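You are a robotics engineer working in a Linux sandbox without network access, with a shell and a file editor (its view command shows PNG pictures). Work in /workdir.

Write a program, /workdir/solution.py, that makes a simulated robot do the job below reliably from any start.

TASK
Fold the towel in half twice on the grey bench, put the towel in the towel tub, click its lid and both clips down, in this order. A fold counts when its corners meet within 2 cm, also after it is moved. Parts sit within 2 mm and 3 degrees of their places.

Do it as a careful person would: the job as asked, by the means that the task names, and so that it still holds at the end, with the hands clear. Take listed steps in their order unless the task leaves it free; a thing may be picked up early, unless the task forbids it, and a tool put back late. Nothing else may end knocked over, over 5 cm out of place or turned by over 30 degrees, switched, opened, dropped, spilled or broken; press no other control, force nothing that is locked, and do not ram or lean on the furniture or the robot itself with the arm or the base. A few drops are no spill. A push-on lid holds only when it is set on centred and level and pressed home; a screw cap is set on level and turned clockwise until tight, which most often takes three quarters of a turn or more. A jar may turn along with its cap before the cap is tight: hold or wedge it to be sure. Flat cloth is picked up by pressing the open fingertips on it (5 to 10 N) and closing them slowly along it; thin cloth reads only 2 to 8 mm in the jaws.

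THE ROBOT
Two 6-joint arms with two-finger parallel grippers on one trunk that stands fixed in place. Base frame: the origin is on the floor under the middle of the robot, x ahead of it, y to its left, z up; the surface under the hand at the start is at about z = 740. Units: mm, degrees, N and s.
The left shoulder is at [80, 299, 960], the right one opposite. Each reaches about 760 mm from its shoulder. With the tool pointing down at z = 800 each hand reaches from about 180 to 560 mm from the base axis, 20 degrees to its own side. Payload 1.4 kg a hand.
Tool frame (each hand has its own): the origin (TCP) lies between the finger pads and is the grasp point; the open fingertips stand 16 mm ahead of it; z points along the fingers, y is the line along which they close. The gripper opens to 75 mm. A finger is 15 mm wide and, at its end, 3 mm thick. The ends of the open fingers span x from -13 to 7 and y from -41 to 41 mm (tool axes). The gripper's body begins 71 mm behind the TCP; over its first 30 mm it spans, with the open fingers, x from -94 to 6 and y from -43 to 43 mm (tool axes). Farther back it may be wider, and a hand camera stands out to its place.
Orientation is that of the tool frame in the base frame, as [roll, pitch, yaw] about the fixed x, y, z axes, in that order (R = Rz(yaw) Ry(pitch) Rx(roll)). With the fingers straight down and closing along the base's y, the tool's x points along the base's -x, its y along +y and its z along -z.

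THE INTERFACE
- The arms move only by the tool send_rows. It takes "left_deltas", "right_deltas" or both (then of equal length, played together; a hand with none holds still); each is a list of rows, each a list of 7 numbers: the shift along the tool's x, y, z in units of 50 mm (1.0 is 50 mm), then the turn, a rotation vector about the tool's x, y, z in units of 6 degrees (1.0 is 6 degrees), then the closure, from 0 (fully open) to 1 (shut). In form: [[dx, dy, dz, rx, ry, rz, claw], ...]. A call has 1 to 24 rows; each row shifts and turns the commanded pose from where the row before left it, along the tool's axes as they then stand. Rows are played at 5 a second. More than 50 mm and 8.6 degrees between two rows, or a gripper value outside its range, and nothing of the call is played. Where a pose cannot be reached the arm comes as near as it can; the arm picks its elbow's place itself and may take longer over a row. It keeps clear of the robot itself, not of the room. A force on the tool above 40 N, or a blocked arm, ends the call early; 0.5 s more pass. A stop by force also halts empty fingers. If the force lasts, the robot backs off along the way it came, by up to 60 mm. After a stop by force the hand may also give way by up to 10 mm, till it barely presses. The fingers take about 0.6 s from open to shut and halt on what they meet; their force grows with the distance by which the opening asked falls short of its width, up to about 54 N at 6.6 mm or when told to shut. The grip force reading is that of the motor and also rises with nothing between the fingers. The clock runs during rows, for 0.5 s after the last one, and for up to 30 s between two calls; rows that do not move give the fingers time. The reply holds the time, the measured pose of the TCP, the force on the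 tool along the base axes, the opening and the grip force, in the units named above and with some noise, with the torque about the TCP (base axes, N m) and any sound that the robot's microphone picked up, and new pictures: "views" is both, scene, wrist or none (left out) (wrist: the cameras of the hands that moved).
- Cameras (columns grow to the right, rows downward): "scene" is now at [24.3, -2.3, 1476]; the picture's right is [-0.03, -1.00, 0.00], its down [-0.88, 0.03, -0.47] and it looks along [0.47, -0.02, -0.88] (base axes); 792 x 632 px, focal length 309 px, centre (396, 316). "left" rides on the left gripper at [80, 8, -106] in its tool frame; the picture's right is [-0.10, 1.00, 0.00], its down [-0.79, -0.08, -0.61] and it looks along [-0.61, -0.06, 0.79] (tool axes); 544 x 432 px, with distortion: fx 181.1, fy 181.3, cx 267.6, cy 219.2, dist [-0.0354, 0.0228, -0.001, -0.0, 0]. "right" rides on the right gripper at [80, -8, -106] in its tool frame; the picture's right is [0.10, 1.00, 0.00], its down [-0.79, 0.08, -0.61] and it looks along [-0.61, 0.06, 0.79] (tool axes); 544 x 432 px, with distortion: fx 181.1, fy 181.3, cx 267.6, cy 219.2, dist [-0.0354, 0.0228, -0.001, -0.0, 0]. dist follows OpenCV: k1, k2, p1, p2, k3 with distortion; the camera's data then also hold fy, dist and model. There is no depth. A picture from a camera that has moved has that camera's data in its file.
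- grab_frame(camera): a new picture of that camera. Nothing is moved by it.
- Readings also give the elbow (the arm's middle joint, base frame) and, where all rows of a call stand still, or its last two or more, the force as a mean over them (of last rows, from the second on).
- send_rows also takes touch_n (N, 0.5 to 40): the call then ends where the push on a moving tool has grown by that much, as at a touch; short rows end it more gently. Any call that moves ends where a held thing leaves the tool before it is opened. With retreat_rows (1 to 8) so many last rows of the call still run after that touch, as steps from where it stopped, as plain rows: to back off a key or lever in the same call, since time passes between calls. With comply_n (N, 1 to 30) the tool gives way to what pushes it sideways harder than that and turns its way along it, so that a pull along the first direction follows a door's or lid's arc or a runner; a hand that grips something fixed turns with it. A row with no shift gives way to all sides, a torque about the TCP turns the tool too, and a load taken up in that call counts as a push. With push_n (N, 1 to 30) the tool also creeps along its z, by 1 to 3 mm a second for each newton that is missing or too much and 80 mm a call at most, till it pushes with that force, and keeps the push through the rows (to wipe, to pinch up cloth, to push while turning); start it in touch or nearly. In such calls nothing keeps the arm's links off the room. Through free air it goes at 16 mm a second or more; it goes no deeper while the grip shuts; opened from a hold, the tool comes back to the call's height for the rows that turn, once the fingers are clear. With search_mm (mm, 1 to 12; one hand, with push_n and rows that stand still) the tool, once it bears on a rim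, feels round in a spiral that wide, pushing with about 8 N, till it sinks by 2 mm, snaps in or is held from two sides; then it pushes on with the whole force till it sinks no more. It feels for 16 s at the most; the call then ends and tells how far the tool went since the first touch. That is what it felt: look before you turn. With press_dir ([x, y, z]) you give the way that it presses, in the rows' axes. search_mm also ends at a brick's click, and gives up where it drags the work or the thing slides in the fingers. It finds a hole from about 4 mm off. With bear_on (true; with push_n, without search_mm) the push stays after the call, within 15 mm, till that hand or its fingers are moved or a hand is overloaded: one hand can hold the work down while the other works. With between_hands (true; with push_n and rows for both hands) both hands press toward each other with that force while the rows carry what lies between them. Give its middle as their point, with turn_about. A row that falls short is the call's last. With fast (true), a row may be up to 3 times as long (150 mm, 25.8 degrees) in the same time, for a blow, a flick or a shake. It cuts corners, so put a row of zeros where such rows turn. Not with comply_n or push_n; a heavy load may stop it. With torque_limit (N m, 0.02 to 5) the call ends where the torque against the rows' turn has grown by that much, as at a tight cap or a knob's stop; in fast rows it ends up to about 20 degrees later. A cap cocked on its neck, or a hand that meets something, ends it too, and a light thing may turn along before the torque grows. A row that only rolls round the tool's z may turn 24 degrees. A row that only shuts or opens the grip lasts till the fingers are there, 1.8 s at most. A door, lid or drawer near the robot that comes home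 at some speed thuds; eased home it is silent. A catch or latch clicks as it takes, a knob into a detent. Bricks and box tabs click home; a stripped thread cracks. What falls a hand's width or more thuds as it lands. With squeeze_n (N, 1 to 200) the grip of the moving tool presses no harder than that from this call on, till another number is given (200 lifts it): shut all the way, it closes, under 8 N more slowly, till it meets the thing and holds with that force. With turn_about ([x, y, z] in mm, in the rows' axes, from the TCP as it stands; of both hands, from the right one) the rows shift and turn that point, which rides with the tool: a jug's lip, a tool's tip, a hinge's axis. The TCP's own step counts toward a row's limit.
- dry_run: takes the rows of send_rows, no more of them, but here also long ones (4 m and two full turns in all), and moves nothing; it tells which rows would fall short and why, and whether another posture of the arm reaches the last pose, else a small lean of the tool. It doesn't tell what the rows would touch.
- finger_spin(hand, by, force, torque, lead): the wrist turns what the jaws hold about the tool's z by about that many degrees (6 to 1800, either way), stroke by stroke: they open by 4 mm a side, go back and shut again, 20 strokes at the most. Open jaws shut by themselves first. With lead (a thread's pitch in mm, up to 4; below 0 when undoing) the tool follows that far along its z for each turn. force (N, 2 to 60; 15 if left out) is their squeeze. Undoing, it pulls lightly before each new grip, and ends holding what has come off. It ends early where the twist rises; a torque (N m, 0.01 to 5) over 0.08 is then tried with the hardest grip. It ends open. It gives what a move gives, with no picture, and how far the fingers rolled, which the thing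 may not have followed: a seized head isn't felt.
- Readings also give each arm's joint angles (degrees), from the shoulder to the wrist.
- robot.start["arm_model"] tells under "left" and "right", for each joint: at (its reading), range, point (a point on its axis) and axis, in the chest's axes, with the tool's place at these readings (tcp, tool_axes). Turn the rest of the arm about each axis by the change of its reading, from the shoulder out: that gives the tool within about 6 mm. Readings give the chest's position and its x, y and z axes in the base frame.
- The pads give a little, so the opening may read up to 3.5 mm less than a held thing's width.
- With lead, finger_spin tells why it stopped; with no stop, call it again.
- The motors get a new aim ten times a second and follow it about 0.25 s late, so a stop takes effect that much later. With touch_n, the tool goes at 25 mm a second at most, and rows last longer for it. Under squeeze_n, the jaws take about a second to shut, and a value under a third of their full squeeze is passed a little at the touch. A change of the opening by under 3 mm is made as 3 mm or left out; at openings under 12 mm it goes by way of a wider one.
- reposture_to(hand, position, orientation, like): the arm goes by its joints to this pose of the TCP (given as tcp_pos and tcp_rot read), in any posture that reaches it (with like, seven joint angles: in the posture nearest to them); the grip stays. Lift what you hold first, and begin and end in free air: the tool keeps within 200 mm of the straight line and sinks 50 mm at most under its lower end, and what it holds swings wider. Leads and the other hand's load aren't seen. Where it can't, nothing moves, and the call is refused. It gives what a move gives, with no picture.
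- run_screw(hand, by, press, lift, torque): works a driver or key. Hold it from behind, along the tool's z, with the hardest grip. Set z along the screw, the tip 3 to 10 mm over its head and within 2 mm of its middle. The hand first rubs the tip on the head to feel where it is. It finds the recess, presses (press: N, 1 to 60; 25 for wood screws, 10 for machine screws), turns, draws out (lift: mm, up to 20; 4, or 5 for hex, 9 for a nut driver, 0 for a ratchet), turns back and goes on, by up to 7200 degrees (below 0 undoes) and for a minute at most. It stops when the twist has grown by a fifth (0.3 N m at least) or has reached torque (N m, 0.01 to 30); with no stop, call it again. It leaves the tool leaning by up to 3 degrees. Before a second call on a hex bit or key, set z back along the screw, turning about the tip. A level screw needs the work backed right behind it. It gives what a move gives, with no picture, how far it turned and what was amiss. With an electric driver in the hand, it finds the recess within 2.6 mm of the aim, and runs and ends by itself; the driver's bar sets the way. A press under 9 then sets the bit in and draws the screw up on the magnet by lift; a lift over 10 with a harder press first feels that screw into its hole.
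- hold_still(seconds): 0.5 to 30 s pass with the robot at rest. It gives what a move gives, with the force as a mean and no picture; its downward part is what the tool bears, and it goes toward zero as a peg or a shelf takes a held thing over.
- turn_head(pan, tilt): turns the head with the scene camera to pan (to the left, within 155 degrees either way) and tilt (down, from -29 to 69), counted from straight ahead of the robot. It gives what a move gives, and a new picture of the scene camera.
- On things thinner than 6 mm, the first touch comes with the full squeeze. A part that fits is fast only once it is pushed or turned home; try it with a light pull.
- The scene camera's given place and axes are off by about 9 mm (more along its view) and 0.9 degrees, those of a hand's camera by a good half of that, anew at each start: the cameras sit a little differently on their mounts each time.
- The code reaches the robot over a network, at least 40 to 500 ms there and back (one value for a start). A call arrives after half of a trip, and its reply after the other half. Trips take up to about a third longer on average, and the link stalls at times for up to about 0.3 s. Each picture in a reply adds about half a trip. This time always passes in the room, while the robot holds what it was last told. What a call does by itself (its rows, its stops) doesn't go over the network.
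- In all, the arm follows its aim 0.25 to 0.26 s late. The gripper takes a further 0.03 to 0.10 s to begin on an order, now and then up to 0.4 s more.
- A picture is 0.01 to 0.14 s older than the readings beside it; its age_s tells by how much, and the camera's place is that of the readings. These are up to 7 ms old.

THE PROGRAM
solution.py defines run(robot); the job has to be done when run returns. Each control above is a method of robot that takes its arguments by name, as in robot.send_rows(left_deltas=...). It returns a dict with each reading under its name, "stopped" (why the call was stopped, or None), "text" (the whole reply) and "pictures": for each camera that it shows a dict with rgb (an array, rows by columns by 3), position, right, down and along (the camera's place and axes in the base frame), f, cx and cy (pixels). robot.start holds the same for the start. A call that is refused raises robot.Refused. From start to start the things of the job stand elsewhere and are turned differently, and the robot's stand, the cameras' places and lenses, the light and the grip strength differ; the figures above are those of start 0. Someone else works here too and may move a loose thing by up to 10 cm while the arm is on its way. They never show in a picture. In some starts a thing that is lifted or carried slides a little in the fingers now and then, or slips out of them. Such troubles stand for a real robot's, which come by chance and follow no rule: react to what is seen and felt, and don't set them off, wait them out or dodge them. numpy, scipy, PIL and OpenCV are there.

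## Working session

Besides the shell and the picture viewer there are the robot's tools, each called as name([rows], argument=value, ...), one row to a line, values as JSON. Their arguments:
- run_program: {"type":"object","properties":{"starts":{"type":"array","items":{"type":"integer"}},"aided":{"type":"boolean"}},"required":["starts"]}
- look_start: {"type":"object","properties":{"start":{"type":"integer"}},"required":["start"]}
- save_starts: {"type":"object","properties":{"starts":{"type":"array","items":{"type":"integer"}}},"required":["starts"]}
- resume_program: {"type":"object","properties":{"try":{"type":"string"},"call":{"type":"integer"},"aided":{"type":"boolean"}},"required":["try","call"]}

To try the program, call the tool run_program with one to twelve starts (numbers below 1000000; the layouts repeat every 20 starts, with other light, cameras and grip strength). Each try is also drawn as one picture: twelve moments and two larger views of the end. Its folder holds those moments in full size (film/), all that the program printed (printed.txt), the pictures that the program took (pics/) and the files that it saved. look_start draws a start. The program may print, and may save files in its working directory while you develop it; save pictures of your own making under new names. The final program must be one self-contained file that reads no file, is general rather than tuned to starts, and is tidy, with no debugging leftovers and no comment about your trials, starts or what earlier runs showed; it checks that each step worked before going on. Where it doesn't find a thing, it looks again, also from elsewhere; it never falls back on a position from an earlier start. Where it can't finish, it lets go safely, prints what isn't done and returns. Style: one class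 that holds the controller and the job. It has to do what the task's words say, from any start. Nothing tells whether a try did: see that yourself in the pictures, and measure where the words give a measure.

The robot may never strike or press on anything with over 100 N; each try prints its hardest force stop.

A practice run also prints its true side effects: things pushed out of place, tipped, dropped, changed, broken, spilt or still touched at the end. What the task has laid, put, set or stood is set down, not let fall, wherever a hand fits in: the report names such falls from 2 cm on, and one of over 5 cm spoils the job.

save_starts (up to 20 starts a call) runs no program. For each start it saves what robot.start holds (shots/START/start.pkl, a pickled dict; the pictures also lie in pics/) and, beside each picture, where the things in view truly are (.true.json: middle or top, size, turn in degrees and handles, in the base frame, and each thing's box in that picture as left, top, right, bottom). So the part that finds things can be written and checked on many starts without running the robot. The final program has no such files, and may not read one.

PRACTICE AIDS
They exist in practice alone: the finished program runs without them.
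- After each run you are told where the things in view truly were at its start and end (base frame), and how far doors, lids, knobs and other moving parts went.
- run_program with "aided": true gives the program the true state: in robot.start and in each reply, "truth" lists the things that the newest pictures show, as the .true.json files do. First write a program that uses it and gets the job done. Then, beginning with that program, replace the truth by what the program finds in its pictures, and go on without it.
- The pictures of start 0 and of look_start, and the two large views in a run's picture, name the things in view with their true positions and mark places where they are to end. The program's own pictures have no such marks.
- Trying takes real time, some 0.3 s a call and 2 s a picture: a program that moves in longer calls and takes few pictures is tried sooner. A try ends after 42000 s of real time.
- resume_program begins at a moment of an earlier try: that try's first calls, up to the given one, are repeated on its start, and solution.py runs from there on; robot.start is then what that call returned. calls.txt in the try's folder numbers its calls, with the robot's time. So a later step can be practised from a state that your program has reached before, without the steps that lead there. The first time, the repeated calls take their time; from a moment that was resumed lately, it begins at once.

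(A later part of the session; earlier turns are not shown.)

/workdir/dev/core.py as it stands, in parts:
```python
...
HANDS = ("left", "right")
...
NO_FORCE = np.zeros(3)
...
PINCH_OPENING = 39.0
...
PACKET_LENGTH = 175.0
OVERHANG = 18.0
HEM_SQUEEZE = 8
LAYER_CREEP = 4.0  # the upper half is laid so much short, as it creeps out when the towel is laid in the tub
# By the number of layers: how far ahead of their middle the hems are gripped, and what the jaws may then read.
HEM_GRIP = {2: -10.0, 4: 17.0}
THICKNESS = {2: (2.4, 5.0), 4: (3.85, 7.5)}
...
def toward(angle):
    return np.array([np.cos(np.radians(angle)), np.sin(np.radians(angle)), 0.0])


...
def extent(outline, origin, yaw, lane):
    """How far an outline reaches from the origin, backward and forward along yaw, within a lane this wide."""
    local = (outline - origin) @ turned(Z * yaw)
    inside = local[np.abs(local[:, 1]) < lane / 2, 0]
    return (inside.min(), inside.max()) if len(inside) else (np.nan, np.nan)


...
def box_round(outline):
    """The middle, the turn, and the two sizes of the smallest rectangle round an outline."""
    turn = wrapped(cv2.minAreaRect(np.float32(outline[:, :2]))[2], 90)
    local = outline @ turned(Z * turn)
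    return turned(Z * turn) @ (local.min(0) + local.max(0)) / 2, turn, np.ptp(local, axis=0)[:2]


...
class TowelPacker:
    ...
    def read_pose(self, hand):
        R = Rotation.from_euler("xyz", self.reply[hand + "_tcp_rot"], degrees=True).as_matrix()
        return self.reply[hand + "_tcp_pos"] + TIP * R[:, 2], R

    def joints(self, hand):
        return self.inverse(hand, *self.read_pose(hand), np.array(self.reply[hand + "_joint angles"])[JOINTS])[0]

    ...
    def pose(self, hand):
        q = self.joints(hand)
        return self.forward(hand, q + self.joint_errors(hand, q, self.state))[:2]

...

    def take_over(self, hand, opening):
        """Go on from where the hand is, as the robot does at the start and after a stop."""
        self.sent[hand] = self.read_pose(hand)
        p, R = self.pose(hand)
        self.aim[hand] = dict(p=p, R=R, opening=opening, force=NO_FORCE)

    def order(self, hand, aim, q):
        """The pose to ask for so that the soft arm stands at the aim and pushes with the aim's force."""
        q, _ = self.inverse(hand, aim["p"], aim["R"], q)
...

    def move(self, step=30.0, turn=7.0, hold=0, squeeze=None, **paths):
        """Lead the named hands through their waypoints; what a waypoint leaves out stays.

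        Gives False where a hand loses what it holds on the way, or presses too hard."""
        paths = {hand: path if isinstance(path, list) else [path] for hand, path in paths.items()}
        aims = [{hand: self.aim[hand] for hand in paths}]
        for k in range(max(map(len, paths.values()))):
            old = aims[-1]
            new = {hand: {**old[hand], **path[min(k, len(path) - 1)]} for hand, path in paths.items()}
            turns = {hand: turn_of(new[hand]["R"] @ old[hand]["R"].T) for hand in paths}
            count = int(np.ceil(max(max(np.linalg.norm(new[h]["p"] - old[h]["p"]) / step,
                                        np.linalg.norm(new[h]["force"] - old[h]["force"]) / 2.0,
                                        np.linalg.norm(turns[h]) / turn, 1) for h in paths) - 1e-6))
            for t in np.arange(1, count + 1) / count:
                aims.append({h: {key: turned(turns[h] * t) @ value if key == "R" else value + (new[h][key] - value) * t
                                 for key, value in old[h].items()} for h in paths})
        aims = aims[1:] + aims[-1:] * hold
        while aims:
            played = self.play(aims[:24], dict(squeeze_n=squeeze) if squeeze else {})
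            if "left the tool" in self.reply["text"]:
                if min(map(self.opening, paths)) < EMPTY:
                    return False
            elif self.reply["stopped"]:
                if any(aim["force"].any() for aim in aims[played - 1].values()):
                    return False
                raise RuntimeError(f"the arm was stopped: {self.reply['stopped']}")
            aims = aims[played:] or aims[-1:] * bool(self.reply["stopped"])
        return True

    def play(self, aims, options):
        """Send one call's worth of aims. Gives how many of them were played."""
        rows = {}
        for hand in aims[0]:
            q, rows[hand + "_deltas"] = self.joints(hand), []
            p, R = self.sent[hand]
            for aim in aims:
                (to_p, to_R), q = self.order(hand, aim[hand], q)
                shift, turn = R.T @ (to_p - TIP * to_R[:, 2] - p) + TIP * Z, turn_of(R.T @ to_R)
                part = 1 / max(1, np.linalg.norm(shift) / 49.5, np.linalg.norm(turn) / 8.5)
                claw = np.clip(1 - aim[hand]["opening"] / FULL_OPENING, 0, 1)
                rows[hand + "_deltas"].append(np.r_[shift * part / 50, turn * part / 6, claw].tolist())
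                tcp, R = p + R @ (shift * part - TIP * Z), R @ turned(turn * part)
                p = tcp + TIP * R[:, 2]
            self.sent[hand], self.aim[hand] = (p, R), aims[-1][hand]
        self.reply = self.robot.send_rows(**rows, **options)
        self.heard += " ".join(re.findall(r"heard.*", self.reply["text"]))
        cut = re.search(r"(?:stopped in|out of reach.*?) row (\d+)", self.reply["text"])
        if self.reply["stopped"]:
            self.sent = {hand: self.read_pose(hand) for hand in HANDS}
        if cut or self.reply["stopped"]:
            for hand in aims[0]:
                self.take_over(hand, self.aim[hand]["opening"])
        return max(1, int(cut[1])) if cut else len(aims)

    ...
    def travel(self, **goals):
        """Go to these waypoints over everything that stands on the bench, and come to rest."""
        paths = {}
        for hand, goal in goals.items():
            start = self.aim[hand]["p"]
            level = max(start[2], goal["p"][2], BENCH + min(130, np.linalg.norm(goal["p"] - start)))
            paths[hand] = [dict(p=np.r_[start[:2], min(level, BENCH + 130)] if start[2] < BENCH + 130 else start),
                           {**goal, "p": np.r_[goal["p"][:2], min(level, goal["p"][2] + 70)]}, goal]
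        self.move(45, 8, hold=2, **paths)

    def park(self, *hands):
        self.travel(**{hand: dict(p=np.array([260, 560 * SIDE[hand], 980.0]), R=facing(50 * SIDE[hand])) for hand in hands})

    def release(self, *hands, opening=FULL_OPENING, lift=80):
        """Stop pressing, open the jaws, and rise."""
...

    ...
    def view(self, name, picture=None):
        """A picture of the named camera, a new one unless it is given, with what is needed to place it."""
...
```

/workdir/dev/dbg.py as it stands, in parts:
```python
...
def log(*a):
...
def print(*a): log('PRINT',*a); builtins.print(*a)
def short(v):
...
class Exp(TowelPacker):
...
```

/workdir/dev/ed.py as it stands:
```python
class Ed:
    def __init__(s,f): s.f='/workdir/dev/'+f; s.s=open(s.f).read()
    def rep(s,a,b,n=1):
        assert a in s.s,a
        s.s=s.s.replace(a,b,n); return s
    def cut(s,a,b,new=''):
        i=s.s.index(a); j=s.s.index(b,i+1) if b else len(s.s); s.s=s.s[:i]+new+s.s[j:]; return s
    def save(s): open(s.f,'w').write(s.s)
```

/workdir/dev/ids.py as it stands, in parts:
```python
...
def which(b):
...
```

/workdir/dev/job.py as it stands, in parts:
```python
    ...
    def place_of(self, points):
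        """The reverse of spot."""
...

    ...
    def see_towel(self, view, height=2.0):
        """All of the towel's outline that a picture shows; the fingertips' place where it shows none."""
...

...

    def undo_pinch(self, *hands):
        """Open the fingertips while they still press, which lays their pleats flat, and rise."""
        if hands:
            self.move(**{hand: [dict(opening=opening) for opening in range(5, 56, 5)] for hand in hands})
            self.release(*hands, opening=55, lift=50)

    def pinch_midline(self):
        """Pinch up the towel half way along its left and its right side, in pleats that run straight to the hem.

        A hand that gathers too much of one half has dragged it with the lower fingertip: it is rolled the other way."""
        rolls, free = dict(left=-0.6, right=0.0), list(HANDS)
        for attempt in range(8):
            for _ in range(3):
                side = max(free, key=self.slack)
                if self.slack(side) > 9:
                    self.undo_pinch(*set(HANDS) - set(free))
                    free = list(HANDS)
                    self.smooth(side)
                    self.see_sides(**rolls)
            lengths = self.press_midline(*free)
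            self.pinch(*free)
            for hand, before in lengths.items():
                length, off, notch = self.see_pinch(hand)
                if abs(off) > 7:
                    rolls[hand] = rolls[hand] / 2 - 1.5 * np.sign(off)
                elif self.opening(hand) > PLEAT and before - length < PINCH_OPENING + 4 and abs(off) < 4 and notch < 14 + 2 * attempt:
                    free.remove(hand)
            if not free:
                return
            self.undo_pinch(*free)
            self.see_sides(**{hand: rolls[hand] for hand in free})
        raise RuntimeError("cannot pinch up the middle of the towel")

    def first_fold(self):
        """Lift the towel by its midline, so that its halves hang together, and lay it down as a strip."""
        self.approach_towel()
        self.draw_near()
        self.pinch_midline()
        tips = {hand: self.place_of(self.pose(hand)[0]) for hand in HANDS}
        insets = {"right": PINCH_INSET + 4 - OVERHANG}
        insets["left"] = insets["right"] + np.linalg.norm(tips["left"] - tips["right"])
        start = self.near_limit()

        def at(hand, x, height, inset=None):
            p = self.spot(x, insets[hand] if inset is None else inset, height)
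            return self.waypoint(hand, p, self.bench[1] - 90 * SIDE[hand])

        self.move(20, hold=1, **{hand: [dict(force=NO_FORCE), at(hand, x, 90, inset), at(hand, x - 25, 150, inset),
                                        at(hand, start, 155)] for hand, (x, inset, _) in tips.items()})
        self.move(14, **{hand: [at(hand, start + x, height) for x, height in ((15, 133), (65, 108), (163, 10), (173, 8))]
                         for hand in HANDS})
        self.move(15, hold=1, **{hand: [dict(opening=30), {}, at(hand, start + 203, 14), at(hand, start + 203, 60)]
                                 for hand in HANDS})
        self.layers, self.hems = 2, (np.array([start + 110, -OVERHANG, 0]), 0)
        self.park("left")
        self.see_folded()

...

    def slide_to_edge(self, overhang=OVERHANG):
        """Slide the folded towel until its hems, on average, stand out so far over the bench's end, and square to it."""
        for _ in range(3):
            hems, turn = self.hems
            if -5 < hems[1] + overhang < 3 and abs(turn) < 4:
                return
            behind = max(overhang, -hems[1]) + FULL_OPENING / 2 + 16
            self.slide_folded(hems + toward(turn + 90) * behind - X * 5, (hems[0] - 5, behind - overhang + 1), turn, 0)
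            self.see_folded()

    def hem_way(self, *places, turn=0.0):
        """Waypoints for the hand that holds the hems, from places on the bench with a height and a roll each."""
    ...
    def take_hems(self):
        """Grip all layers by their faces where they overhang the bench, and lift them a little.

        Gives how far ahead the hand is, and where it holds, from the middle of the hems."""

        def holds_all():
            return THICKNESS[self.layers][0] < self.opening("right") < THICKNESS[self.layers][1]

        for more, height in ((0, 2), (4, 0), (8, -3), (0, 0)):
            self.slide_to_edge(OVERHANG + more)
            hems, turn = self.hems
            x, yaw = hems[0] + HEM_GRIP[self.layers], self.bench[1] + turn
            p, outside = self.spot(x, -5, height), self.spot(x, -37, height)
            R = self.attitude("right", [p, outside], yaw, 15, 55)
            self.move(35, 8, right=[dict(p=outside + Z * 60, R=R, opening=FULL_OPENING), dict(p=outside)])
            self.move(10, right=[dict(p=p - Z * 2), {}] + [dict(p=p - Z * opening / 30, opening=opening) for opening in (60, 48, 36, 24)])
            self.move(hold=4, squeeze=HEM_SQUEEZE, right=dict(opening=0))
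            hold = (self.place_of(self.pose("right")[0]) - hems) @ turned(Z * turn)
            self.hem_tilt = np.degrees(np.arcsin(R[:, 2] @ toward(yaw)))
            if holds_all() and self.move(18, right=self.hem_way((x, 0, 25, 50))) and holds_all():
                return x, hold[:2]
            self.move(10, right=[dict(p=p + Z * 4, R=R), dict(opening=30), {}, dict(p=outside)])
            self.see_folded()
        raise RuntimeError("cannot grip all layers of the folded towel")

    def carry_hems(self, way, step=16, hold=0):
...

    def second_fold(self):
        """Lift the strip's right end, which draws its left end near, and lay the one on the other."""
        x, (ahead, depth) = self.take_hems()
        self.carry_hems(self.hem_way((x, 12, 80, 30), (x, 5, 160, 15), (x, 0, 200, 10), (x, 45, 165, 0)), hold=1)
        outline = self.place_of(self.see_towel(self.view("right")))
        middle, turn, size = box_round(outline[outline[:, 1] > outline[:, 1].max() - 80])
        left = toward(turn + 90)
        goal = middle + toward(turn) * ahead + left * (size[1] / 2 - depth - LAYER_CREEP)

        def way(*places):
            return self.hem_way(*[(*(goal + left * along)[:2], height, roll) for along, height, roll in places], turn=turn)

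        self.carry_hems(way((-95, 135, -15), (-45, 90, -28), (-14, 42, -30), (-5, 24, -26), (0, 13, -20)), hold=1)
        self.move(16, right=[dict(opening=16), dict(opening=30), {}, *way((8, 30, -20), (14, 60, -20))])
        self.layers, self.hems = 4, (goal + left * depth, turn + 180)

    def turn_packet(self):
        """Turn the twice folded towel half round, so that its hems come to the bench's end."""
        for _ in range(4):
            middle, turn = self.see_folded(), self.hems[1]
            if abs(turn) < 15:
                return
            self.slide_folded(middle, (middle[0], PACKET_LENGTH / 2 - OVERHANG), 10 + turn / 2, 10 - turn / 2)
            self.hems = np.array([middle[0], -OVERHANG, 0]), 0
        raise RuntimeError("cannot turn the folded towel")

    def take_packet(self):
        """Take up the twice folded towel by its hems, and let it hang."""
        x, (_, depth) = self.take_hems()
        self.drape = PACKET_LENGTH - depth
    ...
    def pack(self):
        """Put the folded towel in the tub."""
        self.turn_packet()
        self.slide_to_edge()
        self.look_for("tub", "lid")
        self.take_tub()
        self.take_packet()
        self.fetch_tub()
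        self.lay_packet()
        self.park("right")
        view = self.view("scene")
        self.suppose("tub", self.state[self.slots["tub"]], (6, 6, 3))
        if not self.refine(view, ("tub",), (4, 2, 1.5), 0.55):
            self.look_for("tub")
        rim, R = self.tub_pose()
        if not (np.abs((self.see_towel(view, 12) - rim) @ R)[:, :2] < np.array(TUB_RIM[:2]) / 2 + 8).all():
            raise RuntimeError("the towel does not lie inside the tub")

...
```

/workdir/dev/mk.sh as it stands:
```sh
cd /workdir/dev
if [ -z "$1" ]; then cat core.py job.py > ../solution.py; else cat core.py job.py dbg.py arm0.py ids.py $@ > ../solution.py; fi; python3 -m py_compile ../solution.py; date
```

View /workdir/pics/z.png

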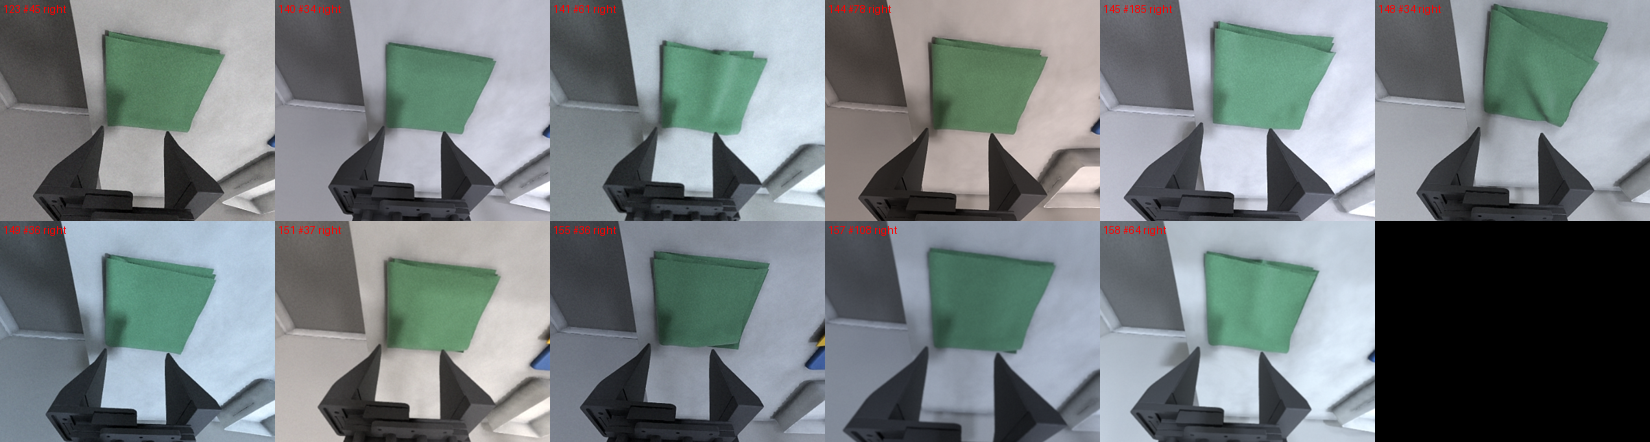

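```bash
cd /workdir/dev; python3 - <<'E'
import re,glob,collections
for stop in (0,1):
    C=collections.Counter()
    for d in glob.glob('/workdir/runs/0[34][0245]_*/log.txt'):
        t=open(d).read(); m=re.search(r'stopped in|out of reach',t); k=m.start() if m else len(t)
        for l in (t[k:] if stop else t[:k]).split('\n'):
            if re.search(r'r\d+ (hover|see_folded|park) ',l): C.update(map(int,re.findall(r' e(\d+) ',l)))
    print(sorted(C.items()))
from ed import *
e=Ed('job.py')
e.cut('    def undo_pinch(self','    def pinch_midline(self):')
e.rep('''                    self.undo_pinch(*set(HANDS) - set(free))
                    free = list(HANDS)
''','''                    for hand in set(HANDS) - set(free):
                        self.release(hand, opening=55, lift=50)
                        free.append(hand)
''')
e.rep('self.undo_pinch(*free)','self.release(*free, opening=55, lift=50)')
e.rep('before - length < PINCH_OPENING + 4 and abs(off) < 4 and notch < 14 + 2 * attempt:','before - length < PINCH_OPENING + 4 and abs(off) + notch / 7 < 5 + attempt / 4:')
e.cut('    def second_fold(self):','    def turn_packet(self):','''    def second_fold(self):
        """Lift the strip's right end, which draws its left end near, and lay the one on the other.

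        The held end is first set down beyond the other, where it shows how far it reaches from the fingers."""
        x, (ahead, depth) = self.take_hems()
        hanging = self.hem_way((x, 0, 200, 10), (x, 45, 165, 0))
        self.carry_hems(self.hem_way((x, 12, 80, 30), (x, 5, 160, 15)) + hanging, hold=1)
        outline = self.place_of(self.see_towel(self.view("right")))
        middle, turn, size = box_round(outline[outline[:, 1] > outline[:, 1].max() - 80])
        left = toward(turn + 90)
        goal = middle + toward(turn) * ahead + left * (size[1] / 2 - depth)

        def way(shift, *places):
            return self.hem_way(*[(*(goal + left * (along + shift))[:2], height, roll) for along, height, roll in places], turn=turn)

        def see_corner():
            return extent(self.place_of(self.see_towel(self.view("right"), 4)), middle - toward(turn) * 68, turn + 90, 60)[1]

        approach = (-95, 135, -15), (-45, 90, -28), (-34, 68, -30)
        landing = (-14, 42, -30), (-5, 24, -26), (0, 13, -20)
        self.carry_hems(way(18, *approach, *landing), hold=1)
        reach = see_corner() - 18
        self.carry_hems(way(0, (-15, 70, -30), (-95, 160, -15)) + hanging + way(-6, *approach), hold=1)
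        shift = np.clip(np.nan_to_num(see_corner() - reach), -14, 16) - LAYER_CREEP
        self.carry_hems(way(shift, *landing), hold=1)
        self.move(16, right=[dict(opening=16), dict(opening=30), {}, *way(shift, (8, 30, -20), (14, 60, -20))])
        self.layers, self.hems = 4, (goal + left * depth, turn + 180)

''')
e.rep('PINCH_INSET + 4 - OVERHANG}','PINCH_INSET + 4 - OVERHANG[2]}').rep('start + 110, -OVERHANG, 0','start + 110, -OVERHANG[2], 0')
e.rep('def slide_to_edge(self, overhang=OVERHANG):','def slide_to_edge(self, overhang):').rep('OVERHANG + more','OVERHANG[self.layers] + more')
e.rep('PACKET_LENGTH / 2 - OVERHANG)','PACKET_LENGTH / 2 - OVERHANG[4])').rep('[middle[0], -OVERHANG, 0]','[middle[0], -OVERHANG[4], 0]').rep('self.slide_to_edge()','self.slide_to_edge(OVERHANG[4])').save()
e=Ed('core.py')
e.rep('OVERHANG = 18.0\n','')
e.rep('''# By the number of layers: how far ahead of their middle the hems are gripped, and what the jaws may then read.
''','''# By the number of layers: how far the hems overhang the bench, how far ahead of their middle they are gripped,
# and what the jaws may then read.
OVERHANG = {2: 19.0, 4: 22.0}
''')
e.rep('''    def take_over(self, hand, opening):
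        """Go on from where the hand is, as the robot does at the start and after a stop."""
        self.sent[hand] = self.read_pose(hand)
        p, R = self.pose(hand)
        self.aim[hand] = dict(p=p, R=R, opening=opening, force=NO_FORCE)
''','''    def take_over(self, hand, opening, force=NO_FORCE):
        """Go on from where the hand is, as the robot does at the start and where a call is cut short."""
        p, R = self.pose(hand)
        self.aim[hand] = dict(p=p, R=R, opening=opening, force=force)
        self.sent[hand] = self.order(hand, self.aim[hand], self.joints(hand))[0] if force.any() else self.read_pose(hand)
''')
e.rep('''        if self.reply["stopped"]:
            self.sent = {hand: self.read_pose(hand) for hand in HANDS}
        if cut or self.reply["stopped"]:
            for hand in aims[0]:
                self.take_over(hand, self.aim[hand]["opening"])
        return max(1, int(cut[1])) if cut else len(aims)
''','''        played, stopped = max(1, int(cut[1])) if cut else len(aims), self.reply["stopped"]
        if stopped:
            self.sent = {hand: self.read_pose(hand) for hand in HANDS}
        if cut or stopped:
            for hand, aim in aims[played - 1].items():
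                self.take_over(hand, self.aim[hand]["opening"], NO_FORCE if stopped else aim["force"])
        return played
''')
e.rep('''        """Go to these waypoints over everything that stands on the bench, and come to rest."""''','''        """Go to these waypoints over everything that stands on the bench, and come to rest.

        A hand that ends far off has lost count in a call that was cut short, and goes on from where it is."""''')
e.rep('''        self.move(45, 8, hold=2, **paths)
''','''        self.move(45, 8, hold=2, **paths)
        for hand, goal in goals.items():
            if np.linalg.norm(self.read_pose(hand)[0] - self.sent[hand][0]) > 6.5:
                self.sent[hand] = self.read_pose(hand)
                self.move(hold=3, **{hand: goal})
''').save()
E
grep -n "OVERHANG" job.py | grep -v "OVERHANG\["; cat > v1.py <<'E'
def variant(b):
    Exp.EXTRA={'lay_packet':['right'],'second_fold':['right']}
    if STOP: Exp.put_lid_on=Exp.close_clips=Exp.return_tub=lambda s:0
STOP=1
E
sh mk.sh; python3 mock.py 0 5 | tail -5;  sh mk.sh v1.py; python3 smoke2.py | tail -1
```

```text
[(0, 6), (1, 140), (2, 252), (3, 208), (4, 99), (5, 42), (6, 7), (7, 8), (8, 2), (17, 2)]
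[(1, 37), (2, 41), (3, 59), (4, 38), (5, 28), (6, 21), (7, 9), (8, 2), (9, 3), (10, 2), (24, 1), (25, 2), (27, 2), (48, 1), (70, 1)]
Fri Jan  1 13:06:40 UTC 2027
0 t239 home [-12.   0.] 0 ['lay_packet: T*[380. -65.] tilt 15/14', 'set_lid: lid [  0.  -0. -51.] 0']
5 t252 home [-12.  -0.] 0 ['park: stand left [341.1  86.1 894.8]', 'lay_packet: T*[390. -60.] tilt 15/14', 'set_lid: lid [ -0.   0. -51.] -0']
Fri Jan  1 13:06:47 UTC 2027
smoke ok up to call 4
```

```bash
cd /workdir/dev; sed -i 's/self.sent\[hand\]\[0\]) > 6.5:/self.sent[hand][0]) > 8:/' core.py; sh mk.sh v1.py; cp core.py core_047.py; cp job.py job_047.py
```

```text
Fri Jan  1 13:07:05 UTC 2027
```

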